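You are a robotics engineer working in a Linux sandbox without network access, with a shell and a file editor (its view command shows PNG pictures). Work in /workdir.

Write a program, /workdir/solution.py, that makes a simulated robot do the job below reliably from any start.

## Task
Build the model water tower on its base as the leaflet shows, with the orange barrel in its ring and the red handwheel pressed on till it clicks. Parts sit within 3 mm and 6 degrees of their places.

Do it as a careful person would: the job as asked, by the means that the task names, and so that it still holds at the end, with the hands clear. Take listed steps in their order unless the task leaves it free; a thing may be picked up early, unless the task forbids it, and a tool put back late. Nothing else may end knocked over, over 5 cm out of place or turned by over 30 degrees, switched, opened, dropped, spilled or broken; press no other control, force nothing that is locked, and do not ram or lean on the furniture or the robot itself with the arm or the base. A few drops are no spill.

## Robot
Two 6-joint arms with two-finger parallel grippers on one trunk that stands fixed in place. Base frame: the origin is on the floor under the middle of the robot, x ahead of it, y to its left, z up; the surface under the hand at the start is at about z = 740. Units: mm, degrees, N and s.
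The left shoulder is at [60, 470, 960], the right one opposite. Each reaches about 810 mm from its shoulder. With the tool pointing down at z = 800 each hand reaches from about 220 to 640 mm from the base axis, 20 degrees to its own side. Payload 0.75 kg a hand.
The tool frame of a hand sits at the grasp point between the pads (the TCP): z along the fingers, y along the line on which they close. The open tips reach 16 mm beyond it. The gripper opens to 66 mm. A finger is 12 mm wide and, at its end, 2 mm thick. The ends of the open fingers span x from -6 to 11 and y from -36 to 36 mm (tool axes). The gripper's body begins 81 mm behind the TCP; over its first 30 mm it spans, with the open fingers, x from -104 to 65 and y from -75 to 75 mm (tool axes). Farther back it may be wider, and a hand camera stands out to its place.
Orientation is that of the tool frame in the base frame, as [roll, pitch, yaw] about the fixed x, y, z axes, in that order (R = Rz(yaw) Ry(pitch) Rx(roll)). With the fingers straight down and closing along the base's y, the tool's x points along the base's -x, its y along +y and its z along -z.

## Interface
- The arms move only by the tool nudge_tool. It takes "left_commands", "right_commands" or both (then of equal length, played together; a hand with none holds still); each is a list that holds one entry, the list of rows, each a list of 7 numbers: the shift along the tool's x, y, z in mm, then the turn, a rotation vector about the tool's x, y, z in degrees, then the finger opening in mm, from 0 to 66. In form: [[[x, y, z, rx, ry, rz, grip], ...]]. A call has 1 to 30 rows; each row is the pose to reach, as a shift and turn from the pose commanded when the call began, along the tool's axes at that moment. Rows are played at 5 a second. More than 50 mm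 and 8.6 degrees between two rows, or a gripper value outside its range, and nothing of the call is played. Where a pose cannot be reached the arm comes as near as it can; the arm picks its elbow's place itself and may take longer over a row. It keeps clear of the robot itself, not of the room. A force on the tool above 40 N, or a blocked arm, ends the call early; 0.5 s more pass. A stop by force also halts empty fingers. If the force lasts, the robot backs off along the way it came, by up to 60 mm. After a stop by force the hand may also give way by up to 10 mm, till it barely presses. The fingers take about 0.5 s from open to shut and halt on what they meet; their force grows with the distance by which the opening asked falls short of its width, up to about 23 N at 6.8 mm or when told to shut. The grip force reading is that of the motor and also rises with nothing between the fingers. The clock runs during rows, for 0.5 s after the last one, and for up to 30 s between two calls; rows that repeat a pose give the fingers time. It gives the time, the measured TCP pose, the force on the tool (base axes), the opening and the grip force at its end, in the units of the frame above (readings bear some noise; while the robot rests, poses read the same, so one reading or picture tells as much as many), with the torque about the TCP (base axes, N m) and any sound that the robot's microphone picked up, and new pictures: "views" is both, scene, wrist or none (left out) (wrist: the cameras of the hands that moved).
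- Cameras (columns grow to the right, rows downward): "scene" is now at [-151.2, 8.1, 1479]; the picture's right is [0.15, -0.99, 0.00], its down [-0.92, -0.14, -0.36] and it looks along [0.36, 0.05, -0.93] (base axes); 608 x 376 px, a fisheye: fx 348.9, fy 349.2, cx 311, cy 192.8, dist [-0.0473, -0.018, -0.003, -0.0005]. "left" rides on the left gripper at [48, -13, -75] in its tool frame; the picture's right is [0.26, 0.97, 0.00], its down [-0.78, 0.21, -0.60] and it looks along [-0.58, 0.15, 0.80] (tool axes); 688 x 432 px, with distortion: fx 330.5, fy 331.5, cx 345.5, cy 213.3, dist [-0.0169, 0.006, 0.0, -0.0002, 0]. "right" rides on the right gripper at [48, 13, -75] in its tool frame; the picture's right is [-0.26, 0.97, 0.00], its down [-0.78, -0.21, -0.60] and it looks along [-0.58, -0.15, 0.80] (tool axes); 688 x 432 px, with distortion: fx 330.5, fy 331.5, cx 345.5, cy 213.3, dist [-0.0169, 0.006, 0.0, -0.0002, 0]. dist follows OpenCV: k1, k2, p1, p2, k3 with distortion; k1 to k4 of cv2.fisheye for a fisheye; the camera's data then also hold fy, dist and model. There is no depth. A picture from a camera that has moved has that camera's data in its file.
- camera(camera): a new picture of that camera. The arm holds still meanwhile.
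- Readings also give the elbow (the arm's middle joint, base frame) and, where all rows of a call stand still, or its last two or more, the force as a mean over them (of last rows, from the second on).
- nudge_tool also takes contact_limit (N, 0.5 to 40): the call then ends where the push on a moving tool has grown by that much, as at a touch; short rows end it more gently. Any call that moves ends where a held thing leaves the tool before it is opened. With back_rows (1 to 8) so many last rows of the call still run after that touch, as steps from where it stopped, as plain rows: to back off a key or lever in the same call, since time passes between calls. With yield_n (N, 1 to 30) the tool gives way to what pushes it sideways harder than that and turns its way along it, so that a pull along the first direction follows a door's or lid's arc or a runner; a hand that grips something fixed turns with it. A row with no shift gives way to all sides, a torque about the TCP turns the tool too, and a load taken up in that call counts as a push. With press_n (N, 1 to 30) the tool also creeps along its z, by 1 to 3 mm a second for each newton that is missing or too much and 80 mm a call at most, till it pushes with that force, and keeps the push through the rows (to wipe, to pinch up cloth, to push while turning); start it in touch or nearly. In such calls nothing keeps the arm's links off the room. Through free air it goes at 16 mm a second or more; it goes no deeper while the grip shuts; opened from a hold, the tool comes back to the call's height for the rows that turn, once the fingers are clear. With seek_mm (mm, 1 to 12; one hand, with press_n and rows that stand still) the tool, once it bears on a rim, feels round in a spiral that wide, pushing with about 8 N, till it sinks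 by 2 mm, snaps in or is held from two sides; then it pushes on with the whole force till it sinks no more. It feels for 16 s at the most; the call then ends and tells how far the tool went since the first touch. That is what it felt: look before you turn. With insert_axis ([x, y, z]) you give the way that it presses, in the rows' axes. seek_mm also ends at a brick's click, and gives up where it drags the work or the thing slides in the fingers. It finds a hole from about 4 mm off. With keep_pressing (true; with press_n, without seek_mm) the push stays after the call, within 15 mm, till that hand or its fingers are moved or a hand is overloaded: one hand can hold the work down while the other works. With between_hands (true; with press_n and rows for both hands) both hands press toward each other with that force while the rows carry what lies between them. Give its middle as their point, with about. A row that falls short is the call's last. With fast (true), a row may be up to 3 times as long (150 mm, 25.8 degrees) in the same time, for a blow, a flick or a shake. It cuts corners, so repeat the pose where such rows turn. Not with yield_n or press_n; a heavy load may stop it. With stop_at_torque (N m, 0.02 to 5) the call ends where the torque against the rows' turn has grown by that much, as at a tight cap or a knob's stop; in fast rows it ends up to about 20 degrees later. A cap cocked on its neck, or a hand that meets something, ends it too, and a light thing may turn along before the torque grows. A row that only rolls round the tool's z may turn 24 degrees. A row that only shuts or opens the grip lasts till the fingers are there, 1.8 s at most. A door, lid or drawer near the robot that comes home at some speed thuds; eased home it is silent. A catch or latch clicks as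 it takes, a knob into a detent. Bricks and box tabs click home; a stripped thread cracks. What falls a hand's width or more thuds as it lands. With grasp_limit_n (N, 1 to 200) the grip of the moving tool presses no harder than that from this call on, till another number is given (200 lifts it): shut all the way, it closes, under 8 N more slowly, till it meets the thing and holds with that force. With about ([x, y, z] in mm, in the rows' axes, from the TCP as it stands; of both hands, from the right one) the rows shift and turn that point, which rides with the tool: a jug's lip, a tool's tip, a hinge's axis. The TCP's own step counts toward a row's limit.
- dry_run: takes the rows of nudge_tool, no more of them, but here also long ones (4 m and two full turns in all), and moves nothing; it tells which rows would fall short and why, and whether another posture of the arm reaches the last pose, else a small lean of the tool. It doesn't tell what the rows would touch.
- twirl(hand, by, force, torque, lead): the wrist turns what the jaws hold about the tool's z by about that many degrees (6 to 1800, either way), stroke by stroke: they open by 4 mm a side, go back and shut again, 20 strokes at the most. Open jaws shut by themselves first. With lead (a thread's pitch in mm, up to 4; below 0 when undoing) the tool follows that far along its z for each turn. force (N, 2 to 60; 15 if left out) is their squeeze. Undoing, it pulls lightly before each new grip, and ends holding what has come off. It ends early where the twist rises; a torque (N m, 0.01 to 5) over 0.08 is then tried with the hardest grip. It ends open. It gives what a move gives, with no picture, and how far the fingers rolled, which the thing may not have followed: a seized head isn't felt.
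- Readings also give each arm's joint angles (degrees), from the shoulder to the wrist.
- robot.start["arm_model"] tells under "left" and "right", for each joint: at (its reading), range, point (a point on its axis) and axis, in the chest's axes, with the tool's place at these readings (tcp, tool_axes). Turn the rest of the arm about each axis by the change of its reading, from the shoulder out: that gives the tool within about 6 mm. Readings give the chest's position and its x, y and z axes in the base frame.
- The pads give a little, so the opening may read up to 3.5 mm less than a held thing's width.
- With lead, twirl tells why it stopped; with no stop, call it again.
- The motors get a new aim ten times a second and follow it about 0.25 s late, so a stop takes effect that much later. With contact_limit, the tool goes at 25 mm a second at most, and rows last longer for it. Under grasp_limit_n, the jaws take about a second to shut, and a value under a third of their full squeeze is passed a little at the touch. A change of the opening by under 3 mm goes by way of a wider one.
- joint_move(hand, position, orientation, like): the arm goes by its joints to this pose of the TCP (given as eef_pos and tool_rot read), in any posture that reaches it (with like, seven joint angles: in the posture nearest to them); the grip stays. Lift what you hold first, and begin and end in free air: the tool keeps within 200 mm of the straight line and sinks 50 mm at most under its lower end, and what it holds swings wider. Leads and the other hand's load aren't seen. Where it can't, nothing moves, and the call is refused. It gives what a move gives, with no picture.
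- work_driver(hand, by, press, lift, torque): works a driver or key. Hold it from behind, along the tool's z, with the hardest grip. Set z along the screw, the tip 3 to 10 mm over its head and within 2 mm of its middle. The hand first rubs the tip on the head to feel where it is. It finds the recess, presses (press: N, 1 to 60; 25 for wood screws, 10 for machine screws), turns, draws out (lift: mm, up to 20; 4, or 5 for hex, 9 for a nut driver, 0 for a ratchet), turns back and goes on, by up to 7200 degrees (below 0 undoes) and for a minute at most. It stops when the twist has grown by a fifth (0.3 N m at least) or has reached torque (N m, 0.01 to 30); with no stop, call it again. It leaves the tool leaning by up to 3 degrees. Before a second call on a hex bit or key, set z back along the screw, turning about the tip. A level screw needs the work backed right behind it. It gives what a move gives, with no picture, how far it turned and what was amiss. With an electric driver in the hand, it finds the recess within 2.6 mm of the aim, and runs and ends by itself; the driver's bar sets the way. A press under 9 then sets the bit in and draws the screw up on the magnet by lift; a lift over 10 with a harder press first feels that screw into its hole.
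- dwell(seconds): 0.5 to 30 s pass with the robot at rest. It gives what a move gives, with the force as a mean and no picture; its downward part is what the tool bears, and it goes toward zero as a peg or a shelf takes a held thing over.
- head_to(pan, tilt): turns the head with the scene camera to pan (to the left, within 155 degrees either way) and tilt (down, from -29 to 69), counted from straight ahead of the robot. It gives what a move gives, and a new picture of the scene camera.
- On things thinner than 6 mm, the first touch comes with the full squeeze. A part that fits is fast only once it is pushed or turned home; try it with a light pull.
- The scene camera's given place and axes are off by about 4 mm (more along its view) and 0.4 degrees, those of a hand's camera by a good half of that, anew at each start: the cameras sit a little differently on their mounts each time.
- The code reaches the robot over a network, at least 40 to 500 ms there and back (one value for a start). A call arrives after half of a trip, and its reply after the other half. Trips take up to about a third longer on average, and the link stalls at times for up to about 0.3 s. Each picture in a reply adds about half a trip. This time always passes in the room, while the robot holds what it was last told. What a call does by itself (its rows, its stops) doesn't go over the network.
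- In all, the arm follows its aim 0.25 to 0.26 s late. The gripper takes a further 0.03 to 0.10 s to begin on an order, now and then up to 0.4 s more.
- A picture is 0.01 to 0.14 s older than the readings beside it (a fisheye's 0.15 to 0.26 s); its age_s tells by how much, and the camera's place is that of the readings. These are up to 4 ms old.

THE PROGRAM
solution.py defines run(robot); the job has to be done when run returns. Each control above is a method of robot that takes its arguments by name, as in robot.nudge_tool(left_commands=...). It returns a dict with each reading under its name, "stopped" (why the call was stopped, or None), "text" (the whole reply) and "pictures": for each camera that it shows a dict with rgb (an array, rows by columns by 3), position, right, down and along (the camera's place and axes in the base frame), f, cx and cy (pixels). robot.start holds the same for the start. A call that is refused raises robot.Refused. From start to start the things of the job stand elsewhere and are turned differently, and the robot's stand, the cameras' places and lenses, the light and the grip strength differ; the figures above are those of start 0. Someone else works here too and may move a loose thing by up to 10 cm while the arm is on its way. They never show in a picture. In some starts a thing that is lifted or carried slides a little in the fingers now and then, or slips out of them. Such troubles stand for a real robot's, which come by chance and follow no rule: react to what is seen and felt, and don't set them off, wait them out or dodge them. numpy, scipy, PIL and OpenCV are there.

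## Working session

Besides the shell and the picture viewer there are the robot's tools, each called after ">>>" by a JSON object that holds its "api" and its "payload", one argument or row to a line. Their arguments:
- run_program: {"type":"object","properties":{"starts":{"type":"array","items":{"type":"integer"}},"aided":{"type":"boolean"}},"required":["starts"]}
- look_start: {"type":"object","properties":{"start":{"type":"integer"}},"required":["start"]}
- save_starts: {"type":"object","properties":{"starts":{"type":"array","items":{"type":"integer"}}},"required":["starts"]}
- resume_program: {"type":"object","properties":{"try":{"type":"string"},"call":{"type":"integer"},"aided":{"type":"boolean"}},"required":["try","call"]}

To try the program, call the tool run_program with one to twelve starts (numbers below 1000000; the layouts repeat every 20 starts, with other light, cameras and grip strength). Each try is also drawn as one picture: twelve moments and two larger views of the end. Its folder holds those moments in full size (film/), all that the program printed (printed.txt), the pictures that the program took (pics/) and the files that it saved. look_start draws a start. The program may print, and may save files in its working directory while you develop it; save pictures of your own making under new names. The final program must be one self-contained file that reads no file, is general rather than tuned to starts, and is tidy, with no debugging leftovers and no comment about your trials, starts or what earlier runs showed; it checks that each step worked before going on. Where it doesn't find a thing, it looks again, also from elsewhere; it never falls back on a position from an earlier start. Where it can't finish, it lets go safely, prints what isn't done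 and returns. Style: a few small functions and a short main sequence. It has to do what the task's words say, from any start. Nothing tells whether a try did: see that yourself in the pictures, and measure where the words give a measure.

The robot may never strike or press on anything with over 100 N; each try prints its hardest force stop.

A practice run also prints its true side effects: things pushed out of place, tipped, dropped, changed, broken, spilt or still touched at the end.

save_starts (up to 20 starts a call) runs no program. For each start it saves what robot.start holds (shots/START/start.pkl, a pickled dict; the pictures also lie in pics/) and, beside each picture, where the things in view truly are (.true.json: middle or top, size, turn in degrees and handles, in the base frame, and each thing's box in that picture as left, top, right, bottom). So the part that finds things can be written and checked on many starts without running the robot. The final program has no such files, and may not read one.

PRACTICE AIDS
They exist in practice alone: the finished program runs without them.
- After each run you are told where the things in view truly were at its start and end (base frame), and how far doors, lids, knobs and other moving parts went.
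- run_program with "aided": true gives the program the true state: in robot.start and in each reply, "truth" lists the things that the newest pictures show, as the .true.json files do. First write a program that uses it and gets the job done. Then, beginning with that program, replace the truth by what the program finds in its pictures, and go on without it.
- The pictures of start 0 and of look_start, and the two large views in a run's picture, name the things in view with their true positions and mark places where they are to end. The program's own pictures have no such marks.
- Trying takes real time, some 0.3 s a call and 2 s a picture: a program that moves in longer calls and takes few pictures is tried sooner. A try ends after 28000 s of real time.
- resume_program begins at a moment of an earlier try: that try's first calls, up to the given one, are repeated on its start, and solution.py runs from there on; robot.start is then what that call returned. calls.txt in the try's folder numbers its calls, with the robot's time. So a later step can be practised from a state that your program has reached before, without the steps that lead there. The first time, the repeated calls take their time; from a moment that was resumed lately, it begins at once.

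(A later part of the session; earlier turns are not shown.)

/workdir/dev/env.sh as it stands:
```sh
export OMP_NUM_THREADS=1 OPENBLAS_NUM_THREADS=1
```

```bash
cd /workdir/dev; cat kit.py plan.py; cat x1.py
```

```text
from belief import *


# ---------------------------------------------------------------- the kit

UPRIGHT = (np.eye(4),)
LEANS = np.arange(-110, 111, 10)
FINGER_MIDDLE = 3.2
Grip = namedtuple('Grip', 'tool width cost')


class Thing:
    """A thing's shape, the turns that leave it unchanged, the ways it can rest on a table and be gripped.

    A close-up of it has at least the given score."""

    def __init__(self, solids, turns=1, grips=(), rests=UPRIGHT, bulk=None, spacing=2.0, flip=(), lean=7, lift=30, score=0.17):
        self.shape, self.lean, self.lift, self.score = Shape(solids, spacing), lean, lift, score
        self.hulls = [solid.hull for solid in bulk or solids]
        self.turns, self.round = turns, turns > 4
        self.symmetries = every(spins(turns), [np.eye(4), *flip])
        self.rests = [raised(T, -apply(T, self.shape.corners)[:, 2].min()) for T in rests]
        self.grips = [grip for group in grips for grip in group]

    def offset(self, goal, T):
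        """The least step from the goal to a pose like T."""
        steps = twist(inv(goal) @ T @ self.symmetries)
        return steps[norm(steps, axis=1).argmin()] * [1, 1, 1, 1, 1, not self.round]


def grips(point, beyond, width, yaws=(0,), lean=110, cost=0):
    """Tool poses at which the fingertips reach so far beyond a point of a thing."""
    return [Grip(pose(point) @ pointing(yaw, angle)[0] @ pose((-FINGER_MIDDLE, 0, reach - 16)), width, cost)
            for yaw in yaws for angle, reach in np.broadcast(LEANS, beyond) if abs(angle) <= lean and reach > -5]


def shallow(depth):
    """For each lean, the reach at which a fingertip's corner passes the axis of a lying thing by that depth."""
    return (depth - 5 * abs(np.cos(np.radians(LEANS)))) / (abs(np.sin(np.radians(LEANS))) + 1e-6)


def cup(foot, top, outside, hole, chamfer=1.5):
    return [(outside, foot), (outside, top), *[(hole + chamfer, top)] * (chamfer > 0), (hole, top - chamfer), (hole, foot)]


def rod(paint, radius, start, end, weight=1.0):
    way = np.subtract(end, start)
    spin = unit(np.cross([0, 0, 1], way)) * np.degrees(np.arccos(unit(way)[2]))
    return lathed(paint, [(radius, 0), (radius, norm(way))], start, spin, sides=8, weight=weight)


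CORNERS = [(x, y, 0) for x in (-36, 36) for y in (-36, 36)]
SLOT, RING, VALVE = (0, -58.5, 0), (-74, -35, 0), (73.8, -30, 0)
LYING = (turn(1, 90),)
UPSIDE_DOWN = (turn(1, 180),)


def make_base():
    rim = np.array([np.add(centre, 30 * turn(2, 90 * i + a)[:2, 0]) for i, centre in
                    enumerate([(70, 35.5), (-70, 35.5), (-70, -51.5), (70, -51.5)]) for a in (0, 30, 60, 90)])
    return Thing([Solid('ground', np.array([np.c_[rim, np.full(len(rim), z)] for z in (0, 15)]), weight=0),
                  *(squared('stone', cup(15.2, 31.3, 10.37, 5.22), at) for at in CORNERS),
                  lathed('stone', cup(15.2, 29.3, 10.55, 5.22)),
                  squared('stone', cup(15.2, 25.2, 6.07, 2.46), SLOT, longer=(9, 0)),
                  lathed('stone', cup(15.2, 20.7, 14.7, 11.5, 0), RING),
                  squared('green', [(10.9, 15.2), (10.9, 30.5)], VALVE),
                  lathed('steel', [(2.86, 30.5), (2.86, 39.3)], VALVE, sides=12),
                  rod('blue', 2.8, (10, 0, 18.7), (62, 0, 18.7))],
                 grips=[grips((0, 0, 25), 5, 21, np.arange(0, 360, 15), 50)], lean=0.4, lift=24)


RACK_PLACES = {**{f'leg {i + 1}': pose((75, 53.2 * (i - 1.5), 8)) for i in range(4)},
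               'pipe': pose((-0.2, 59.8, 8)), 'ladder': pose((-0.2, -40.5, 8), (0, 0, -90))}


def make_rack():
    at = [T[:3, 3] * [1, 1, 0] for T in RACK_PLACES.values()]
    return Thing([*(squared('wood', cup(8, 26.3, 10.64, 6.88, 0), xy) for xy in at[:4]),
                  lathed('wood', cup(8, 26.3, 12, 6.3, 0), at[4]),
                  squared('wood', cup(8, 26.3, 7.76, 4.06, 0), at[5], longer=(0, 9.1)),
                  brick('wood', (-110, 110), (-110, 110), (0, 8), weight=0.3)], lean=0.4)


def make_leg():
    return Thing([squared('rust', [(3.5, 0), (5, 1.5), (5, 50.7)]), squared('rust', [(7.8, 50.7), (7.8, 53)]),
                  squared('rust', [(5, 53), (5, 103.9)]), lathed('rust', [(2.95, 103.9), (2.95, 111.5), (1.1, 114.5)], sides=12)],
                 4, [grips((0, 0, 93), 10, 10), grips((0, 0, 93), 3.5, 10, cost=3)], UPRIGHT + (turn(1, 88),), lift=40)


def make_pipe():
    return Thing([lathed('blue', [(3.45, 0), (4.95, 1.5), (4.95, 136), (3.45, 137.5)], sides=16)],
                 12, [grips((0, 0, 130), 7, 10), grips((0, 0, 129), shallow(3.8), 10, cost=3)], UPRIGHT + LYING,
                 flip=[pose((0, 0, 137.5), (0, 180, 0))], lift=40)


def make_ladder():
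    rails = [squared('yellow', [(0.5, 0), (1.45, 1), (1.45, 134.7), (0.5, 135.7)], (x, 0, 0), longer=(0, 0.63))
             for x in (-9.53, 9.53)]
    rungs = [rod('yellow', 1.05, (-8.1, 0, z), (8.1, 0, z), 0.5) for z in np.linspace(6, 129.7, 18)]
    holds = [*(grips((0, y, 131), 5, 22, [90]) for y in (-2, 2)),
             grips((0, 0, 126), shallow(1.6), 22, [90], cost=4), grips((0, 0, 129), 5, 4, cost=8)]
    return Thing(rails + rungs, 2, holds, UPRIGHT + (turn(0, 90),),
                 [brick('yellow', (-11, 11), (-2, 2), (0, 135.7))], flip=[pose((0, 0, 135.7), (0, 180, 0))], lift=40)


def make_frame():
    sleeves = [squared('steel', cup(0, 17.8, 8.22, 5.48, 1.2), at) for at in CORNERS]
    girder = [[brick('steel', (-27.8, 27.8), (34, 38), z, spin=(0, 0, 90 * side)) for side in range(4)]
              for z in ((0, 2.4), (15.4, 17.8), (0, 17.8))]
    return Thing(sleeves + girder[0] + girder[1], 4, [grips((0, 36, 11), 7, 4, [0, 180], 50)],
                 bulk=sleeves + girder[2], flip=[pose((0, 0, 17.8), (0, 180, 0))])


def make_platform():
    body = [brick('deck', (-51.9, 51.9), (-51.9, 51.9), (0, 5)),
            lathed('steel', [(24.75, 5), (24.75, 13.5), (23.25, 15), (7, 15), (5.45, 13.4), (5.45, 5)], sides=32),
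            squared('steel', cup(0, 5, 6.6, 3.7, 0), (0, -58.3, 0), longer=(8.7, 0), weight=2.5)]
    holes = [lathed('dark', [(3.6, 5), (3.6, 5.01)], at, sides=12) for at in CORNERS]
    posts = [(-15, -50.3), (-50.3, -50.3), (-50.3, 50.3), (50.3, 50.3), (50.3, -50.3), (15, -50.3)]
    rails = [rod('steel', 0.8, (*a, 21), (*b, 21), 0.4) for a, b in zip(posts, posts[1:])]
    fences = [brick('steel', (a[0], b[0] + 0.5), (a[1], b[1] + 0.5), (5, 22)) for a, b in zip(posts, posts[1:])]
    return Thing(body + holes + rails, 1, [grips((0, 0, 12), 5, 49.5, np.arange(0, 360, 15), 50)], bulk=body + fences)


def make_section(paint):
    body = [lathed(paint, [(27.95, 0), (27.95, 36)], sides=32),
            lathed('steel', [(24.7, 36), (24.7, 41.5), (23.2, 43)], sides=32)]
    bands = [lathed('rust', [(27.8, z), (27.8, z + 2.9)], sides=32, weight=0.5) for z in (3.2, 27.4)]
    return Thing(body + bands, 24, [grips((0, 0, 24), 8, 56, lean=80)], UPRIGHT + LYING, body)


def make_roof():
    return Thing([lathed('brick', [(30, 0), (30, 9.8), (7, 24.3)], sides=32),
                  lathed('brick', [(7, 24.3), (7, 37.5), (2.9, 40.6)], sides=16)], 24, [grips((0, 0, 32), 5, 14, lean=60)])


def make_wheel():
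    return Thing([lathed('red', [(14, 4.1), (14, 12), (10.86, 12), (10.86, 8.8), (6.5, 8.8), (6.5, 9.8), (3.2, 9.8), (3.2, 0)])],
                 24, [grips((0, 0, 9), 5, 28, lean=70)], turn(1, [0, 22, 45, 180]), spacing=1.5, score=0.33)


def make_barrel():
    holds = [grips((0, 0, 21), 6, 21.5), grips((0, 0, 21), 1.8, 21.5, cost=4)]
    return Thing([lathed('orange', [(10.7, 0), (10.7, 31.8)])], 24, holds, UPRIGHT + LYING,
                 spacing=1.5, flip=[pose((0, 0, 31.8), (0, 180, 0))], score=0.33)


def make_leaflet():
    return Thing([tapered('paper', (0, -210, 210, -96, 96), (265, -210, 210, 36, 42))], spacing=8, lean=0.4)


LEGS = [f'leg {i}' for i in (1, 2, 3, 4)]
THINGS = {'base': make_base(), 'rack': make_rack(), 'leaflet': make_leaflet(), **dict.fromkeys(LEGS, make_leg()),
          'frame': make_frame(), 'platform': make_platform(), 'ladder': make_ladder(), 'pipe': make_pipe(),
          'green': make_section('green'), 'cream': make_section('cream'), 'roof': make_roof(),
          'wheel': make_wheel(), 'barrel': make_barrel()}
from find import *


# ---------------------------------------------------------------- where things go, and by which grip

class Seat:
    """A part's place in the frame of the tower's base, or in the room if nothing holds it.

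    On the way down the part passes gates: (height above the place, what holds the gate, more things to go by).
    A catch may hold it up so far above its place; it may seem to stop short by the slack, having slid unseen.
    Where nothing leads it in, it enters tipped."""

    def __init__(self, holder, place, *gates, rise=30, catch=0, slack=0, tipped=False):
        self.holder, self.place, self.gates = holder, pose(place) if np.ndim(place) == 1 else place, gates
        self.rise = max([rise] + [gate[0] + 20 for gate in gates])
        self.catch, self.slack, self.tipped = catch, slack, tipped

    def on(self, holder):
        return inv(SEATS[holder].place) @ self.place if holder in SEATS else self.place

    def where(self, cell, holder=None):
        return cell.where(holder or self.holder) @ self.on(holder or self.holder)


SEATS = {**{leg: Seat('base', np.add(corner, (0, 0, 15.2)), (16.1, 'base')) for leg, corner in zip(LEGS, CORNERS)},
         'frame': Seat('base', (0, 0, 68.2), (61.5, 'base', *LEGS)),
         'platform': Seat('frame', (0, 0, 119.1), (10.6, 'frame', *LEGS)),
         'ladder': Seat('base', np.add(SLOT, (0, 0, 15.2)), (108.9, 'platform'), (10, 'base'), slack=6.2),
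         'pipe': Seat('base', (0, 0, 15.2), (118.9, 'platform'), (14.1, 'base')),
         'green': Seat('platform', (0, 0, 124.1), (10, 'platform'), rise=48),
         'cream': Seat('green', (0, 0, 160.1), (7, 'green', 'platform')),
         'roof': Seat('cream', (0, 0, 196.1), (7, 'cream', 'green')),
         'wheel': Seat('base', np.add(VALVE, (0, 0, 30.5)), (8.8, 'base'), catch=3),
         'barrel': Seat('base', np.add(RING, (0, 0, 15.2)), (5.5, 'base'), tipped=True)}
BACK = 50
TAKING, LEAVING = 16, 8
RELAY = 3
Move = namedtuple('Move', 'hand grip seat rise symmetry')


def opening_for(width, slack):
    return min(OPEN, round(width + slack))


def grip_costs(cell, name, T, rise, scene, slack):
    """How awkward it is to grip a thing at T and to lift it, by hand, symmetry and grip. What was tried is shunned."""
    thing = THINGS[name]
    tools = every(T, thing.symmetries, [grip.tool for grip in thing.grips])
    openings, extra = np.tile([(opening_for(grip.width, slack), grip.cost / 2) for grip in thing.grips],
                              (len(thing.symmetries), 1)).T
    costs, down = np.full((2, len(tools)), np.inf), np.flatnonzero(tools[:, 2, 2] < 0.05)
    tools, openings, extra = tools[down], openings[down], extra[down]
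    stations = np.array([tools, tools @ pose((0, 0, -BACK / 2)), tools @ pose((0, 0, -BACK)), raised(tools, rise)])
    for side, hand in enumerate(HANDS):
        q = inverse(hand, stations)
        cost, gap = strain(q).max(0) + 2 * (1 + tools[:, 2, 2]) + extra, np.zeros(len(tools))
        for tried in (tool for by, tool in cell.tried if by == hand):
            cost += 0.75 * np.exp(-(((tools - tried) * [1.6, 1.6, 1.6, 0.025]) ** 2).sum((1, 2)))
        for opening in set(openings[np.isfinite(cost)]):
            usable = np.isfinite(cost) & (openings == opening)
            gap[usable] = cell.room_for(hand, q[:, usable], scene, opening, False).min(0)
        costs[side, down] = np.where(gap > 0, cost + 2 / (1 + abs(gap) / 2), np.inf)
    return costs.reshape(2, len(thing.symmetries), -1)


def map_bare_table(cell):
    """Notes how far each place on the table is from anything but the table and the tower's base."""
    view = overview(cell)
    points = apply(inv(cell.where(view.eye)), BENCH)
    x, y = np.clip(view.project(points), 0, view.size - 1).astype(int).T
    hue, brightness = (view.colours[y, x] - view.white)[:, :2], (view.colours[y, x] - view.white)[:, 2]
    under = ~unscreened(points, [(THINGS['base'].hulls, cell.belief.between(view.eye, 'base'), 9)])
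    bare = (norm(hue - (0.01, -0.03), axis=1) < 0.12) & (-0.8 < brightness) & (brightness < 0.3) | under
    grid = cv2.medianBlur(bare.reshape(len(BENCH_X), -1).astype(np.uint8), 5)
    cell.bare = GRID * cv2.distanceTransform(np.pad(grid, 1), cv2.DIST_L2, 3)[1:-1, 1:-1]


def fits_on_table(cell, name, T, scene, margin):
    points = apply(T, np.vstack([THINGS[name].shape.patches[::3], THINGS[name].shape.corners[::3]]))
    return cell.bare_around(points).min() > margin and clearance(scene, points, 0, floor=0) > margin


def stops_for(cell, name, scene):
    """Free places, handy for both arms or for one, at which a thing can be put down and gripped anew."""
    thing, stops = THINGS[name], []
    poses = resting_poses(thing, [thing.rests[-1 if thing.shape.corners[:, 2].max() > 100 else 0]])[::2]
    spots = BENCH[((BENCH - BENCH[0]) % (7 * GRID) == 0).all(1)]
    for hands in (HANDS, ['left'], ['right']):
        handy = sorted(spots, key=lambda spot: max(abs(norm(spot - SHOULDER[hand]) - 450) for hand in hands))
        free = (T for spot in handy for T in shifted(poses, spot) if fits_on_table(cell, name, T, scene, 14))
        stops += [Seat(None, T) for T in islice(free, 3 * len(poses) + 20)]
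    return stops


def plan_move(cell, name, seat):
    """The next move of a thing toward its seat: straight there, or to a stop on the table."""
    thing, scene = THINGS[name], cell.scene([name, *HANDS])
    rise = seat.rise if norm((cell.where(name) - seat.where(cell))[:2, 3]) < 30 else thing.lift
    here = grip_costs(cell, name, above_table(thing.shape, cell.where(name)), rise, scene, TAKING)
    seats, costs = [seat], [grip_costs(cell, name, seat.where(cell), seat.rise, scene, LEAVING)]
    if (here.min(1) + costs[0].min(1)).min() > RELAY + 3 and name != 'base':
        map_bare_table(cell)
        seats += stops_for(cell, name, scene)
        costs += [grip_costs(cell, name, stop.place, stop.rise, scene, TAKING) for stop in seats[1:]]
    table = np.min(costs, 2)
    onward = np.r_[0, np.full(len(seats) - 1, np.inf)][:, None, None]
    for _ in range(3):
        onward[1:, 0, 0] = (table[1:] + (table + onward).min(0)).min((1, 2)) + RELAY + 4 * (name in RACK_PLACES)
    total = here.min(1) + table + onward
    if not np.isfinite(total.min()):
        raise Trouble(f'there is no way to grip the {name}')
    stop, side, index = np.unravel_index(total.argmin(), total.shape)
    first, second = (thing.symmetries[cost[side, :, index].argmin()] for cost in (here, costs[stop]))
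    hand, grip = HANDS[side], thing.grips[index]
    cell.tried += [(hand, cell.where(name) @ first @ grip.tool), (hand, seats[stop].where(cell) @ second @ grip.tool)]
    return Move(hand, grip._replace(tool=second @ grip.tool), seats[stop], rise, first @ inv(second))


def building_cost(cell, base, taking, limit):
    """How awkward it would be to build on a base at that pose; the count ends at the limit."""
    tower = [(THINGS['base'].hulls, base)] + [(THINGS[name].hulls, base @ seat.place) for name, seat in SEATS.items()]
    around, total = [(THINGS[name].hulls, cell.where(name)) for name in ('rack', 'leaflet')], 0
    for name in ('wheel', 'ladder', 'barrel', *LEGS, 'pipe', 'platform', 'frame'):
        scene = around + tower[:list(SEATS).index(name) + 1]
        there = grip_costs(cell, name, base @ SEATS[name].place, SEATS[name].rise, scene, LEAVING).min(1)
        relayed = np.inf if name in RACK_PLACES else taking[name].min() + there.min() + RELAY
        total += max(0, min((taking[name] + there).min(), relayed) - 1)
        if total >= limit:
            break
    return total


def best_base_pose(cell):
    """Where the base should stand for the arms to reach every seat; as near as may be to where it is."""
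    start, scene = cell.where('base'), cell.scene(['base', *HANDS])
    taking = {name: grip_costs(cell, name, cell.where(name), THINGS[name].lift,
                               cell.scene(['base', *HANDS, *list(SEATS)[:i + 1]]), TAKING).min(1)
              for i, name in enumerate(SEATS)}
    holding = grip_costs(cell, 'base', start, THINGS['base'].lift, scene, TAKING).min(1)
    best = building_cost(cell, start, taking, np.inf), None
    shifts = [(0, 0), (-42, 0), (42, 0), *product([-22, -85, -125, -160], (0, 18, 36, -18, -36))]
    moves = [(3 + norm(shift) / 50 + abs(angle) / 40 + 5 * (norm(shift) > 45 or abs(angle) > 27), shift, angle)
             for shift, angle in product(shifts, (0, 13, -13, 26, -26, 55, -55, 85, -85))]
    for cost, shift, angle in sorted(moves):
        *way, T = (shifted(start @ turn(2, share * angle), share * np.r_[shift, 0]) for share in (0.25, 0.5, 0.75, 1))
        if cost < best[0] and fits_on_table(cell, 'base', T, scene, 5) \
                and all(fits_on_table(cell, 'base', on_way, scene, 0) for on_way in way) \
                and np.isfinite((holding + grip_costs(cell, 'base', T, THINGS['base'].lift, scene, LEAVING).min(1)).min()):
            best = min(best, (cost + building_cost(cell, T, taking, best[0] - cost), T), key=lambda b: b[0])
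    return best[1]
# insertion experiments
import sys
sys.path.insert(0,'/workdir/dev')
import act,dbg,main1
from act import *
rng=np.random.default_rng(1)
class Done(Exception): pass
def state(cell,hand,name,target):
    E=cell.where(name)[:3,3]-target[:3,3];o=unit((target[:3,3]-SHOULDER[hand])*[1,1,0])
    return f"{E@o:.1f},{E@np.cross([0,0,1],o):.1f} h{E[2]:.1f} F{dbg.S['reply'][hand+'_contact_force'][2]:.0f}"
def ring(n,per=6): a=np.radians(360/per*np.arange(n));return np.c_[np.cos(a),np.sin(a)]
def base(cell,hand,name,target):
    h=height_over(cell,name,target);cell.slide(hand,tool_for(cell,name,raised(target,h-10)),.7,False,3)
def cart(r=5,inw=2,n=18):
    def f(cell,hand,name,target):
        o=unit((target[:3,3]-SHOULDER[hand])*[1,1,0]);s=np.cross([0,0,1],o);c=cell.command[hand];R=ring(n)
        cell.play(hand,[*inverse(hand,shifted([forward(hand,c)]*n,-inw*o-r*R[:,:1]*o+r*R[:,1:]*s)),c])
    return f
def j13(a1=.45,a3=.7,b3=.6,b2=0,n=18):
    def f(cell,hand,name,target):
        c=cell.command[hand];R=ring(n);cell.play(hand,[*(c+np.c_[a1*R[:,1],b2+0*R[:,0],b3+a3*R[:,0],np.zeros((n,3))]),c+[0,b2,b3,0,0,0]])
    return f
def wrist(a=1.0,b3=.6,b2=0,n=18):
    def f(cell,hand,name,target):
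        c=cell.command[hand]+[0,b2,b3,0,0,0];R=ring(n);F=joint_frames(hand,c);w=F[4][:3,3];T=F[-1]
        cell.play(hand,[*inverse(hand,np.array([pose(w,(a*x,a*y,0))@pose(-w)@T for x,y in R])),c])
    return f
def pecks(cell,hand,name,target):
    for k in range(5):
        cell.slide(hand,tool_for(cell,name,raised(target,16.5)),3,False);cell.slide(hand,tool_for(cell,name,raised(target,8.5)),3,False)
        if height_over(cell,name,target)<11.8: break
def seek(cell,hand,name,target):
    ax=(forward(hand,cell.command[hand])[:3,:3].T@[0,0,-1]).tolist()
    r=cell.call('nudge_tool',**{hand+'_commands':[[[0,0,0,0,0,0,0]]*3]},press_n=5,seek_mm=5,insert_axis=ax);dbg.log('SEEK',r['stopped'],r['text'][:200].replace('\n',' '))
    cell.restart(hand)
V=dict(base=base,cart=cart(),j13=j13(),wrist=wrist(),pecks=pecks,seek=seek)
PLAN=dict(order=list(V)*4,offset=.9,legs=1,first=8.1);RES={}
def pass_gate(cell,hand,name,seat,gate,bottom):
    for v in PLAN['order']:
        for _ in range(3):
            for height,within in((22,1.2),(19.6,.7)):
                if height==22 and height_over(cell,name,seat.where(cell))<27: continue
                see_held(cell,hand,name,['base']);target=seat.where(cell);off=shifted(target,PLAN['offset']*turn(2,rng.uniform(0,360))[:3,0])
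                cell.settle(hand,tool_for(cell,name,raised(off,height)),raised(off,16)[:3,3],within)
            H0=cell.belief.value[name].copy();cell.slide(hand,tool_for(cell,name,raised(off,PLAN['first'])),3,False);s=[state(cell,hand,name,target)]
            direct=height_over(cell,name,target)<12.2
            if not direct:
                t=dbg.S['reply']['time_s'];V[v](cell,hand,name,target);s.append(state(cell,hand,name,target));t=dbg.S['reply']['time_s']-t
                ok=height_over(cell,name,target)<11.8;RES.setdefault(v,[]).append(int(ok))
            cell.relax(hand);cell.slide(hand,tool_for(cell,name,raised(target,24)),4,False);cell.belief.loosen('base',NUDGED)
            dbg.log('EXP',v if not direct else 'direct',*(['ok' if ok else 'NO',f't{t:.0f}'] if not direct else []),' | '.join(s))
            if not direct: break
    PLAN['legs']-=1
    if PLAN['legs']==0: raise Done
    old(cell,hand,name,seat,gate,bottom)
old=act.pass_gate
def run(robot):
    act.pass_gate=pass_gate
    try: main1.run(robot)
    except Done: pass
    print({k:f'{sum(v)}/{len(v)}' for k,v in RES.items()})
```

```bash
cd /workdir/dev; cat find.py; cat dbg.py main1.py w14.py; grep -h EXP ../runs/026*/log.txt | cut -c1-140
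```

```text
from cell import *


# ---------------------------------------------------------------- finding loose things

TILE = 30
DEV = {}  # DEV
NOWHERE = pose((0, 0, -1000))
Sighting = namedtuple('Sighting', 'score guess spread seen information')


def forget(cell, name):
    cell.put(name, None, NOWHERE, np.ones(6))


def is_missing(cell, name):
    return cell.where(name)[2, 3] < 0


def whole_shape(cell, name):
    """The shape of a thing with all that it carries."""
    if len(cell.family(name)) == 1:
        return THINGS[name].shape
    return Shape([copy(solid).move(cell.belief.between(name, member))
                  for member in cell.family(name) for solid in THINGS[member].shape.solids], 3)


def middle_of(shape, T):
    return apply(T, shape.patches).mean(-2)


def rough_spread(name, T, shift):
    """The covariance of a pose that is known only roughly; the thing rests on the table or on something flat."""
    thing = THINGS[name]
    level = inv(T) @ pose(middle_of(thing.shape, T))
    spread = scatter([shift, shift, thing.lean + 1, thing.lean, thing.lean, min(10, 500 / thing.shape.radius)], level)
    keep = np.diag([1, 1, 1, 1, 1, 0.01 if thing.round else 1])
    return keep @ spread @ keep + 0.01 * np.eye(6)


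def tile_places(view, eye, places):
    """Those of the places that lie about a tile apart in a picture."""
    pixels = view.project(apply(inv(eye), places))
    places, tiles = places[view.inside(pixels)], pixels[view.inside(pixels)] / (2 * TILE - 4)
    order = np.argsort(norm(tiles % 1 - 0.5, axis=1))
    return places[order][np.unique(tiles[order].astype(int), axis=0, return_index=True)[1]]


def resting_poses(thing, rests):
    """The poses in which a thing can lie with its middle over the origin."""
    poses = np.vstack([every(spins(24)[:24 // thing.turns if tilt(rest) % 180 < 1 else 24], rest) for rest in rests])
    return shifted(poses, middle_of(thing.shape, poses) * [-1, -1, 0])


def matches(view, eye, shape, T):
    """The best shifts along the table of a shape at T, within a tile of the picture: (score, pose)."""
    seen = inv(eye) @ T
    patches = np.flatnonzero((shape.facing @ seen[:3, :3].T * unit(apply(seen, shape.patches))).sum(1) < -0.25)
    paint = view.paint_score(shape, thinned(patches, 60), seen, (TILE, TILE))
    index = facing_edges(shape, seen) if paint.max() > 0.25 else []
    if len(index) < 12:
        return []
    score = paint * view.edge_score(*outline(view, shape, thinned(index, 120), seen)[:2], (TILE, TILE))
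    middle, *moves = view.project(apply(inv(eye), middle_of(shape, T) + np.eye(3, k=-1)))
    back = np.linalg.pinv(np.array(moves) - middle)
    rows, columns = np.nonzero(score == cv2.dilate(score, np.ones((5, 5))))
    return [(score[y, x], shifted(T, [*(2 * np.array([x, y]) - TILE) @ back, 0]))
            for y, x in sorted(zip(rows, columns), key=lambda at: -score[at])[:2]]


def likely_poses(cell, view, name, shape, places, count):
    """The poses, clear of other things, in which a thing would look most like some part of a picture."""
    thing, eye = THINGS[name], cell.where(view.eye)
    heights = (0,) if thing.lean < 1 else (2, 15) if view.eye != 'scene eye' else (9,)
    trials = [match for place, height, T in product(tile_places(view, eye, places), heights, resting_poses(thing, thing.rests))
              for match in matches(view, eye, shape, shifted(raised(T, height), place))]
    screens, poses = [(hulls, T, -1) for hulls, T, _ in cell.screens(view.eye, cell.family(name))], []
    for _, T in sorted(trials, key=lambda match: -match[0])[:300]:
        middle = middle_of(shape, T)
        crowd = sum(norm(middle_of(shape, other) - middle) < max(shape.radius, 45) for other in poses)
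        if len(poses) < count and crowd < 4 and len(around(middle, 40)) and unscreened(apply(inv(eye), [middle]), screens)[0]:
            poses.append(T)
    return poses


def above_table(shape, T):
    return raised(T, max(0, TABLE - apply(T, shape.corners)[:, 2].min()))


def leaning(shape, T):
    """Poses near T in which a thing leans this way or that, as on the edge of a board."""
    middle = pose(middle_of(shape, T))
    poses = middle @ spins(6) @ turn(1, 10) @ inv(spins(6)) @ inv(middle) @ T
    return [T, *(above_table(shape, P) for P in poses)]


def sightings(cell, view, name, places=BENCH, count=14, hints=()):
    """Where a picture seems to show a loose thing, the best first."""
    shape, eye = whole_shape(cell, name), cell.where(view.eye)
    screens, others = cell.screens(view.eye, cell.family(name)), cell.scene(cell.family(name))

    def judge(guess):
        spread, J = rough_spread(name, guess, 4 + 0.06 * shape.radius), cell.belief.jacobian(view.eye, guess)
        T, information, edges, used = fit(view, shape, inv(eye) @ guess, spread + J @ cell.belief.cov @ J.T, screens)
        paint = view.paint_score(shape, visible_patches(view, shape, T, screens), T).item()
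        apart = np.mean(clearance(others, apply(eye @ T, shape.patches)[:, None], 0) > -5)
        DEV[edges * paint * apart * min(1, used / 40)] = edges, paint, apart, used  # DEV
        return Sighting(edges * paint * apart * min(1, used / 40), guess, spread, T, information)

    found = sorted(map(judge, [*hints, *likely_poses(cell, view, name, shape, places, count)]), key=lambda s: -s.score)
    if found and found[0].score > 0.06 and THINGS[name].lean > 1 and view.eye != 'scene eye':
        found[0] = max([found[0], *map(judge, leaning(shape, eye @ found[0].seen))], key=lambda s: s.score)
        if THINGS[name].turns == 1:
            found[0] = max(map(judge, eye @ found[0].seen @ spins(4)), key=lambda s: s.score)
    return found


def adopt(cell, view, name, sighting):
    cell.put(name, None, sighting.guess, sighting.spread)
    cell.belief.update(view.eye, name, sighting.seen, sighting.information)


def around(point, radius):
    return BENCH[norm((BENCH - point)[:, :2], axis=1) < radius]


def overview(cell):
    for hand in HANDS:
        with suppress(Trouble):
            cell.park(hand)
    return cell.view('scene', cell.call('head_to', pan=0, tilt=48)['pictures']['scene'])


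def close_up(cell, points, without=(), hands=HANDS, **options):
    """A picture of the points by the hand that gets the best view of them, if any does."""
    scene, hiding = cell.scene(HANDS), cell.scene([*without, *HANDS])
    choices = [(*viewpoint(cell, hand, points, scene, hiding=hiding, **options), hand) for hand in hands]
    _, q, hand = min(choices, key=lambda choice: choice[0])
    if q is not None:
        with suppress(Trouble):
            cell.make_room(hand, q[None])
            cell.travel(hand, q)
            cell.set_grip(hand, OPEN)
            return cell.picture(hand)


def views_of(cell, name, count, hands=HANDS, elevation=55):
    """Close-ups of a thing from different sides."""
    shape, sights = THINGS[name].shape, []
    for _ in range(count):
        view = close_up(cell, apply(cell.where(name), thinned(shape.points, 16)), cell.family(name), hands,
                        distance=150 + 0.7 * shape.radius, elevation=elevation, unlike=sights)
        if view:
            sights.append(cell.where(view.eye)[:3, :3] @ GAZE)
            yield view


def confirm(cell, name, guess):
    """Whether a thing is seen near a guessed pose, and in the same pose from another side."""
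    thing, spotted, doubts = THINGS[name], False, 0
    cell.put(name, None, guess, rough_spread(name, guess, 8))
    for view in views_of(cell, name, 4):
        best = sightings(cell, view, name, around(middle_of(thing.shape, guess), 50), 4, [cell.where(name)])[0]
        if spotted and (best.score < thing.score or norm(thing.offset(cell.where(name), cell.where(view.eye) @ best.seen)) < 30) \
                and cell.measure(view, name, True):
            return True
        if best.score >= thing.score:
            adopt(cell, view, name, best)
            spotted = True
            continue
        doubts += 1 if spotted or best.score > 0.6 * thing.score else 2
        if doubts > 1 + spotted:
            break
    return False


def candidates(cell, view, name, places, least):
    """The poses at different spots in which a picture seems to show a thing."""
    shape, poses = THINGS[name].shape, []
    for sighting in sightings(cell, view, name, places):
        T = cell.where(view.eye) @ sighting.seen
        if sighting.score > least and all(norm(middle_of(shape, T) - middle_of(shape, other)) > 15 + 0.3 * shape.radius
                                          for other in poses):
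            poses.append(T)
    return poses


def guesses_for(cell, name):
    """Poses in which a thing may be: as it was, as the head's camera sees it, as the hands see it all over the table."""
    last, unseen = cell.where(name), BENCH[::37]
    if not is_missing(cell, name):
        yield last
    forget(cell, name)
    yield from candidates(cell, overview(cell), name, BENCH, 0.1)[:4]
    while len(unseen) > 60:
        forget(cell, name)
        nearest = unseen[norm(unseen - last[:3, 3], axis=1).argmin()]
        place = unseen[norm(unseen - nearest, axis=1) < 170].mean(0)
        view = close_up(cell, thinned(around(place, 60), 12), distance=340, elevation=70)
        unseen = unseen[(norm(unseen - place, axis=1) > 70) & (norm(unseen - nearest, axis=1) > 40)]
        if view:
            unseen = unseen[~in_sight(cell.where(view.eye), unseen, []) | (norm(unseen - place, axis=1) > 230)]
            yield from candidates(cell, view, name, around(place, 260), THINGS[name].score + 0.02)[:2]


def find(cell, name):
    """Looks for a thing until it is found, or until the whole table has been searched."""
    if any(confirm(cell, name, guess) for guess in guesses_for(cell, name)):
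        return True
    forget(cell, name)
    return False


def locate(cell, name):
    if not (find(cell, name) or find(cell, name)):
        raise Trouble(f'the {name} is nowhere to be seen')
"""Development harness: logs, overlay pictures, checkpoints. install(module) patches the module's classes."""
import os,sys,pickle,time,json,glob,traceback
import numpy as np,cv2
from numpy.linalg import inv,norm
np.set_printoptions(precision=1,suppress=True,linewidth=220)
cv2.setNumThreads(1)
S=dict(n=0,depth=0,cell=None,calls=0,truth={},M=None,last=None)
LOG=None
def log(*a):
    global LOG
    if LOG is None: LOG=open('log.txt','w')
    c=S.get('reply');print(f"{c['time_s'] if c else 0:6.1f} #{S['calls']}",' '*S['depth'],*a,file=LOG,flush=True)
def short(x):
    if isinstance(x,(str,int)): return str(x)
    if isinstance(x,float): return f'{x:.1f}'
    if isinstance(x,(list,tuple)) and len(x)<5: return '['+' '.join(map(short,x))+']'
    return '' if x is not None else 'None'
def trace(M,name,owner=None):
    f=getattr(owner or M,name,None)
    if f is None: return
    def g(*a,**k):
        log(name,*[short(x) for x in a if short(x)]);S['depth']+=1
        try:
            r=f(*a,**k)
            if short(r) not in('','None'): log('->',short(r))
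            return r
        except Exception as e:
            if S['last'] is not e: log('!!',type(e).__name__,e)
            S['last']=e;raise
        finally: S['depth']-=1
    for o in [owner] if owner else mods():
        if hasattr(o,name): setattr(o,name,g)
class Counting:
    def __init__(s,r): s.r=r;s.start=r.start;s.Refused=r.Refused
    def __getattr__(s,k):
        f=getattr(s.r,k)
        def g(**kw):
            if S['calls']>1200 or time.process_time()>600: raise SystemError('call cap')
            S['calls']+=1;r=f(**kw)
            if 'left_eef_pos' in r: S['reply']=r
            if k=='camera' and not S.get('keys'): S['keys']=1;log('KEYS',list(r))
            if r.get('pictures'): S['pics']=r['pictures']
            if 'truth' in r: S['truth_now']=r['truth']
            if 'sound' in r or any(w in r.get('text','') for w in('click','thud','crack','heard')): log('SOUND',r.get('sound'),[l for l in r['text'].splitlines() if any(w in l for w in('click','thud','crack','heard'))])
            return r
        return g
def mods(): return [sys.modules[m] for m in('cell','find','plan','act') if m in sys.modules]
def install(M,traced=()):
    if S['M']: return
    S['M']=M;C=M.Cell;pic,meas,slide,take=C.view,C.measure,C.slide,C.take
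    os.makedirs('ov',exist_ok=True)
    def take2(s,r): S['cell']=s;take(s,r)
    def picture(s,cam,p):
        v=pic(s,cam,p);S['n']=S['calls'];v.tag=f"{S['calls']:03d}_{cam}";v.ov=[]
        pickle.dump(dict(belief=s.belief,known=s.known,width=s.width,white=v.white,pic=dict(p,rgb=cv2.imencode('.png',v.rgb)[1])),open(f'ov/{v.tag}.pkl','wb'));return v
    fitf=M.Cell.measure.__globals__['fit']
    def fit2(*a,**k): r=fitf(*a,**k);S['fit']=r;return r
    M.Cell.measure.__globals__['fit']=fit2
    def measure(s,v,name,*a,**k):
        prior=s.belief.between(v.eye,name);sd=np.sqrt(np.diag(s.belief.doubt(v.eye,name)[0]));t=time.process_time();r=meas(s,v,name,*a,**k);T,info,m,n=S['fit'][:4]
        d=M.twist(inv(prior)@T)
        log(f"see {getattr(v,'tag','')} {name} {r} m{m:.2f} n{n} d{d} sd{sd} {S.pop('note','')}")
        if hasattr(v,'ov'):
            v.ov.append((name,prior,T,r));pickle.dump(v.ov,open(f'ov/{v.tag}.fit','wb'))
        return r
    def slide2(s,hand,T,*a,**k):
        T0=s.where(hand);slide(s,hand,T,*a,**k);T1=s.where(hand)
        log(f"slide {hand} by {T[:3,3]-T0[:3,3]} miss {T1[:3,3]-T[:3,3]} {M.twist(T1@inv(T))[3:]} F{np.array(S['reply'][hand+'_contact_force'])} w{s.width[hand]}")
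    play=C.play;J=open('joints.pkl','wb')
    def play2(s,hand,commands,**k):
        c0,q0=s.command[hand].copy(),s.belief.joints[hand].copy()
        try: play(s,hand,commands,**k)
        finally:
            pickle.dump(dict(n=S['calls'],hand=hand,c0=c0,q0=q0,cs=np.array(commands),q=s.belief.joints[hand],W=np.r_[S['reply'][hand+'_contact_force'],S['reply'].get(hand+'_torque',[0,0,0])],held=s.held(hand),side=s.side[hand].copy(),trim=s.trim[hand].copy(),stack=[f.name for f in traceback.extract_stack() if f.name not in('g',)][-5:]),J);J.flush()
    C.play=play2;sg=C.set_grip
    def set_grip(s,hand,o):
        if o!=s.grip[hand]: sg(s,hand,o);log('grip',hand,o,'->',s.width[hand])
    C.set_grip=set_grip
    C.take,C.view,C.measure,C.slide=take2,picture,measure,slide2
    sight=M.sightings
    def sightings(cell,v,name,*a,**k):
        t=time.process_time();r=sight(cell,v,name,*a,**k);eye=cell.where(v.eye);D=sys.modules['find'].DEV
        log(f"sight {v.tag} {name}",*[f"{x.score:.2f}{np.round(D.get(x.score,[0])[:3],2).tolist()}@{(eye@x.seen)[:3,3].round().astype(int).tolist()}" for x in r[:3]],f'{time.process_time()-t:.1f}s')
        if r: v.ov.append((name,inv(eye)@r[0].guess,r[0].seen,r[0].score>.17));pickle.dump(v.ov,open(f'ov/{v.tag}.fit','wb'))
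        return r
    planf=M.plan_move
    def plan_move(cell,name,seat,*a):
        t=time.process_time();m=planf(cell,name,seat,*a);T=m.seat.where(cell)
        log(f"plan {name} {m.hand} lean {180-M.tilt(m.grip.tool):.0f} w{m.grip.width} from {cell.where(name)[:3,3]} {M.heading(cell.where(name)):.0f} tilt {M.tilt(cell.where(name)):.0f} to {'seat' if m.seat is seat else 'STOP'} {T[:3,3]} {M.heading(T):.0f} {time.process_time()-t:.1f}s");return m
    seated=M.is_seated
    def is_seated(cell,name):
        put,E=cell.put,[]
        def spy(*a): E.append(M.twist(inv(M.SEATS[name].where(cell))@cell.where(name)));put(*a)
        cell.put=spy
        try: r=seated(cell,name)
        finally: del cell.put
        e=E[-1] if r else M.twist(inv(M.SEATS[name].where(cell))@cell.where(name))
        if norm(e[:3])<30: log('seated',name,r,e)
        return r
    for o in mods():
        for k,f in dict(sightings=sightings,plan_move=plan_move,is_seated=is_seated).items():
            if hasattr(o,k): setattr(o,k,f)
    for n in('travel','relax','restart'): trace(M,n,C)
    for n in traced: trace(M,n)
def save(cell,tag,**extra):
    st={k:v for k,v in cell.__dict__.items() if k not in('robot','reply')}
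    pickle.dump(dict(state=st,tag=tag,calls=S['calls'],t=S['reply']['time_s'],pos=S['reply']['left_eef_pos']+S['reply']['right_eef_pos'],**extra),open(f"ck_{S['calls']:03d}_{tag.replace(' ','')}.pkl",'wb'));log('CHECKPOINT',tag,S['calls'])
def load(cell):
    r=S['reply']=cell.robot.start
    if r['time_s']==0: return None
    pos=np.array(list(r['left_eef_pos'])+list(r['right_eef_pos']));best=None
    for f in sorted(glob.glob('/workdir/runs/*/ck_*.pkl'))[::-1]:
        d=pickle.load(open(f,'rb'));e=norm(np.array(d['pos'])-pos)+abs(d['t']-r['time_s'])*.05
        if best is None or e<best[0]-1e-6: best=(e,f,d)
    e,f,d=best;cell.__dict__.update(d['state']);cell.tried=[];cell.take(r);S['calls']=d['calls'];log('RESUMED',f,round(e,2));return d
def truth_check(cell,*names):
    from data10 import truth_poses
    M=S['M'];tp=truth_poses(S.get('truth_now',[]))
    for n in names:
        if n in tp: log('truth',n,tp[n][0][:3,3],round(M.heading(tp[n][0])),tp[n][1],'belief',cell.where(n)[:3,3],round(M.heading(cell.where(n))),round(M.tilt(cell.where(n)),1))
def verdict(cell):
    """aided runs only: the true errors of the parts against the base"""
    from data10 import NAMES
    M=S['M'];things=[]
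    for cam in('scene',):
        cell.call('head_to',pan=0,tilt=48);things+=S.get('truth_now',[])
    B=[t for t in things if t['name']=='tower base']
    if not B: return
    B=M.pose(B[0]['centre'],(0,0,B[0]['yaw']))@M.pose((0,8,-19.5));bad=[]
    for name,seat in M.SEATS.items():
        c=M.THINGS[name].shape.corners;mid=M.apply(B@seat.place,[(c.min(0)+c.max(0))/2])[0]
        ts=[t for t in things if NAMES.get(t['name'],'leg' if t['name']=='tower leg' else '')==name.split()[0]]
        if not ts: bad.append(f'{name} unseen');continue
        t=min(ts,key=lambda t:norm(t['centre']-mid));e=t['centre']-mid;log('TRUTH',name,e,t['tilt'])
        if norm(e)>2.4 or 3<t['tilt']<177: bad.append(f"{name} {e} t{t['tilt']}")
    print('TRUTH',bad or 'ok')
import sys
sys.path.insert(0,'/workdir/dev')
import act,dbg
from act import *
def run(robot,only=None,move=True):
    dbg.install(act,['find','confirm','pick','lift','let_go','sink','pass_gate','watch','carry','put_down','press_wheel','insert','transfer','install','position_base','drag_base'])
    cell=Cell(dbg.Counting(robot));ck=dbg.load(cell);done=ck['done'] if ck else []
    try:
        if not ck: act.survey(cell);dbg.save(cell,'survey',done=done)
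        if move and 'base' not in done: act.position_base(cell);done.append('base');dbg.save(cell,'base',done=done)
        for name in SEATS if only is None else only:
            if name in done: continue
            act.install(cell,name);done.append(name);name=='wheel' and act.press_wheel(cell);cell.call('dwell',seconds=.5);dbg.save(cell,name,done=done)
        for h in HANDS: cell.park(h)
    except Trouble as e: print('GAVE UP:',e)
    if 'truth' in robot.start: dbg.verdict(cell)
    print('done',len(done),'cpu',round(dbg.time.process_time()))
from w3 import *
import plan
def state(run,n,tag):
    c0=ck(run,tag);c,v=at(run,n);c.bare=c0.bare;return c,v
def why(c,hand,goal):
    scene,start=c.scene([hand]),c.belief.posture(hand)
    print('start',start,'goal',goal)
    print('room',c.room_for(hand,start,scene),c.room_for(hand,goal,scene),'outs',len(c.ways_out(hand,start,scene)),len(c.ways_out(hand,goal,scene)))
    for k,q in(('start',start),('goal',goal)):
        print(k,{n:round(float(c.room_for(hand,q,[(THINGS[n].hulls,c.where(n))])),1) for n in c.known if c.belief.parent[n]!=hand and c.room_for(hand,q,[(THINGS[n].hulls,c.where(n))])<c.room_for(hand,q,[])},'empty',c.room_for(hand,q,[]),'arm',c.room_for(hand,q,arm_scene(OTHER[hand],c.belief.posture(OTHER[hand]),66)))
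    print('other',c.belief.posture(OTHER[hand]),park_posture(OTHER[hand]))
if __name__=='__main__':
    c,v=state('024_start61',601,'roof')
    print(c.where('base')[:3,3],heading(c.where('base')))
    seat=Seat(None,pose((339.8,-135.8,740)))
    c.belief.value['wheel']
    for yaw in range(0,360,15):
        T=tool_for(c,'wheel',raised(seat.place@turn(2,yaw),30))
        try: q=c.posture_for('left',T)
        except Trouble: continue
        if np.isfinite(strain(q)): print(yaw,q,strain(q),c.room_for('left',q,c.scene(['left'])),c.route('left',q) is not None)
    why(c,'left',c.posture_for('left',tool_for(c,'wheel',raised(seat.place,30))))
    c,v=state('024_start78',623,'roof')
    print(c.where('base')[:3,3],heading(c.where('base')))
    why(c,'right',c.posture_for('right',tool_for(c,'wheel',raised(SEATS['wheel'].where(c),30))))
 547.3 #245      EXP base NO t3 0.5,0.8 h13.3 F5 | 2.8,0.0 h12.8 F5
 561.5 #255      EXP cart ok t5 1.0,1.0 h15.5 F5 | -3.1,1.5 h2.7 F1
 573.1 #262      EXP j13 ok t5 0.3,1.0 h13.2 F6 | -2.4,-0.4 h3.3 F1
 587.6 #272      EXP wrist ok t5 0.5,0.8 h13.6 F5 | -4.2,1.7 h1.7 F-1
 594.1 #278      EXP direct -0.2,-0.1 h8.9 F1
 603.3 #286      EXP pecks ok t3 3.3,-0.7 h13.8 F8 | 0.6,-0.3 h10.6 F3
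 609.0 #291      EXP direct 0.1,0.0 h8.4 F2
 624.3 #302      EXP seek ok t6 1.3,-0.9 h14.0 F5 | 4.6,-3.9 h-0.0 F-0
 632.9 #309      EXP base NO t2 2.1,0.4 h14.2 F6 | 4.9,-0.2 h13.9 F12
 644.2 #316      EXP cart ok t5 2.8,-0.4 h14.8 F8 | -2.8,0.5 h1.0 F-0
 658.2 #326      EXP j13 ok t4 0.8,-0.4 h13.7 F4 | -2.2,-0.9 h4.7 F1
 665.5 #333      EXP direct 0.1,0.3 h9.9 F2
 672.8 #340      EXP direct 1.0,0.2 h11.1 F2
 685.0 #348      EXP wrist ok t5 0.3,1.1 h13.3 F3 | -3.1,2.1 h3.3 F0
 692.3 #355      EXP direct -0.3,0.1 h9.9 F1
 703.5 #365      EXP pecks ok t3 1.0,1.4 h13.3 F6 | 0.1,0.3 h10.7 F2
 718.2 #375      EXP seek ok t5 1.2,-0.9 h15.0 F6 | 2.6,-1.1 h1.1 F-1
 726.8 #382      EXP base NO t2 0.4,0.5 h13.8 F4 | 3.4,-0.7 h12.6 F10
 741.3 #392      EXP cart ok t5 0.6,1.1 h14.0 F6 | -4.2,1.7 h0.0 F-1
 754.3 #401      EXP j13 ok t4 2.7,-1.0 h14.8 F7 | -2.0,-0.7 h4.5 F2
 766.5 #409      EXP wrist ok t4 0.2,1.0 h13.2 F4 | -4.1,2.4 h3.2 F1
 781.1 #422      EXP pecks ok t5 -0.0,-1.2 h15.1 F4 | 0.5,-0.0 h11.5 F1
 797.6 #432      EXP seek ok t8 2.0,1.6 h14.3 F5 | 5.4,-2.8 h-0.1 F-1
 805.9 #440      EXP direct 0.9,0.0 h11.4 F1
 814.4 #447      EXP base NO t2 1.8,-1.0 h13.7 F6 | 3.8,-0.6 h13.3 F8
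 825.8 #454      EXP cart ok t5 0.6,-1.1 h13.3 F4 | -4.3,-0.4 h-0.0 F0
 835.0 #463      EXP direct -0.5,-0.2 h10.9 F2
 848.4 #472      EXP j13 ok t5 1.2,0.6 h13.4 F4 | -3.9,0.4 h3.1 F0
 859.7 #479      EXP wrist ok t5 2.8,-0.3 h14.1 F5 | 0.2,0.9 h5.0 F1
 877.9 #494      EXP pecks ok t11 1.0,-0.7 h13.2 F6 | 0.1,-0.0 h10.6 F1
 891.4 #502      EXP seek ok t6 0.7,1.6 h13.5 F4 | 4.3,-1.0 h-0.3 F-1
```

```bash
cd /workdir/dev; cat gs.py lg.py; . ./env.sh; grep -n -A14 "pass_gate left green\|pass_gate right green" ../runs/024_start60/log.txt | cut -c1-170 | tail -12; grep -A30 "pass_gate .* frame" ../runs/024_start60/log.txt | grep -A6 "sink" | cut -c1-170 | head -30
```

```text
# per part: matches of the watcher / own camera at the gates and in is_seated
import sys,glob,re,collections
R=collections.defaultdict(list)
for f in sorted(glob.glob(f'/workdir/runs/{sys.argv[1]}_*/log.txt')):
    g=None;run=f.split('/')[-2][9:];lg=False
    for l in open(f):
        m=re.search(r'pass_gate (\w+) (.*?) (\[([\d.]+).*\]|\d)',l)
        if m: g=(m[1],m[2],m[4] or '')
        if 'let_go' in l and g: g=('seat',g[1],'')
        if re.search('CHECKPOINT|transfer|find |carry',l): g=None
        m=re.search(r'see (\d+)_(\w+) (.*?) (True|False|None) m([\d.]+) n(\d+)',l)
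        if m and g and m[3]==g[1]: R[(g[1][:3],g[2],'seat' if g[0]=='seat' else 'own' if m[2]==g[0] else 'watch')].append((float(m[5]),f'{run}:{m[1]}'))
import numpy as np
for k,a in sorted(R.items()):
    v=np.array([x[0] for x in a]);print(*k,len(v),'med',np.median(v).round(2),[f'{n}={m}' for m,n in sorted(a) if m<.43][:9])
# per leg insertion: tries at the gate, strokes with shake
import sys,re,glob
for d in sorted(glob.glob(f'/workdir/runs/{sys.argv[1]}_start*')):
    L=open(d+'/log.txt').read();out=[]
    for m in re.finditer(r'pass_gate \w+ (leg \d|pipe|frame|platform|ladder|wheel|barrel|green|cream|roof)(.*?)(?=let_go|pass_gate|put_down|\Z)',L,re.S):
        b=m.group(2);n=b.count(' relax')+(0 if '!!' in b else 1)
        F=[float(x) for x in re.findall(r'F\[ *[-\d.]+ +[-\d.]+ +([-\d.]+) *\]',b)] or [0]
        if n>1 or max(F)>11: out.append(f"{m.group(1).replace('eg ','')}:{n}{'!' if '!!' in b else ''}/{max(F):.0f}N")
    print(d[-2:],*out)
693- 794.7 #421      see 420_left green True m0.63 n350 d[ 0.3  0.2 -0.5 -0.7 -0.4  0. ] sd[0.8 0.8 0.8 1.4 1.4 1.1] 
694- 794.7 #421      see 421_right green True m0.64 n450 d[-0.3  0.   0.3  0.7  0.3  0.4] sd[0.3 0.3 0.3 0.3 0.3 1. ] 
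695- 797.9 #422      slide right by [  0.6   0.5 -32.2] miss [0.4 0.3 3.1] [ 0.1 -0.2  0.2] F[0.4 0.8 1.6] w54.9
696- 797.9 #424      see 423_left platform True m0.46 n450 d[ 0.1 -0.  -0.1  0.  -0.   0.1] sd[0.3 0.3 0.2 0.1 0.1 0.1] 
697- 797.9 #424      see 424_right platform True m0.64 n257 d[-0.1  0.1  0.4 -0.1 -0.1 -0. ] sd[0.3 0.3 0.3 0.1 0.1 0.1] 
698- 797.9 #424      see 423_left green True m0.47 n390 d[-0.1 -0.1 -0.7 -0.4 -0.1  0.1] sd[0.8 0.8 0.7 1.4 1.4 1.1] 
699- 797.9 #424      see 424_right green True m0.62 n450 d[ 0.  -0.   0.5  0.4  0.  -0.1] sd[0.3 0.3 0.2 0.3 0.3 1. ] 
700- 800.0 #425      slide right by [-0.2 -0.5 -5. ] miss [0.3 0.4 0.6] [-0.   0.   0.1] F[0.1 1.1 1. ] w54.9
701- 800.0 #425      sink right green 4
702- 801.7 #426       slide right by [ -0.3  -0.4 -12.1] miss [ 0.1 -0.   0.9] [-0.2  0.1 -0.2] F[0.2 0.2 1.8] w54.9
703- 801.7 #426      sink right green 2
704- 802.6 #427       slide right by [-0.1  0.  -2.9] miss [0.2 0.1 1.1] [-0.1  0.  -0.2] F[1.6 1.1 1.5] w54.9
 513.6 #245      sink right frame 55.5
 516.6 #246       slide right by [  0.1  -0.1 -13.8] miss [-0.  -0.1  1.1] [ 0.2 -0.1 -0. ] F[1.1 1.  0.8] w3.0
 516.6 #246      sink right frame 2
 518.4 #247       slide right by [  0.    0.1 -15.9] miss [0.1 0.4 2.5] [ 0.3 -0.2 -0.2] F[0.6 1.4 2.2] w3.0
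 520.1 #248       slide right by [ -0.1  -0.4 -15.8] miss [-0.4 -0.5  0.1] [ 0.  -0.2  0.1] F[-2.  -4.1 -0.5] w3.0
```

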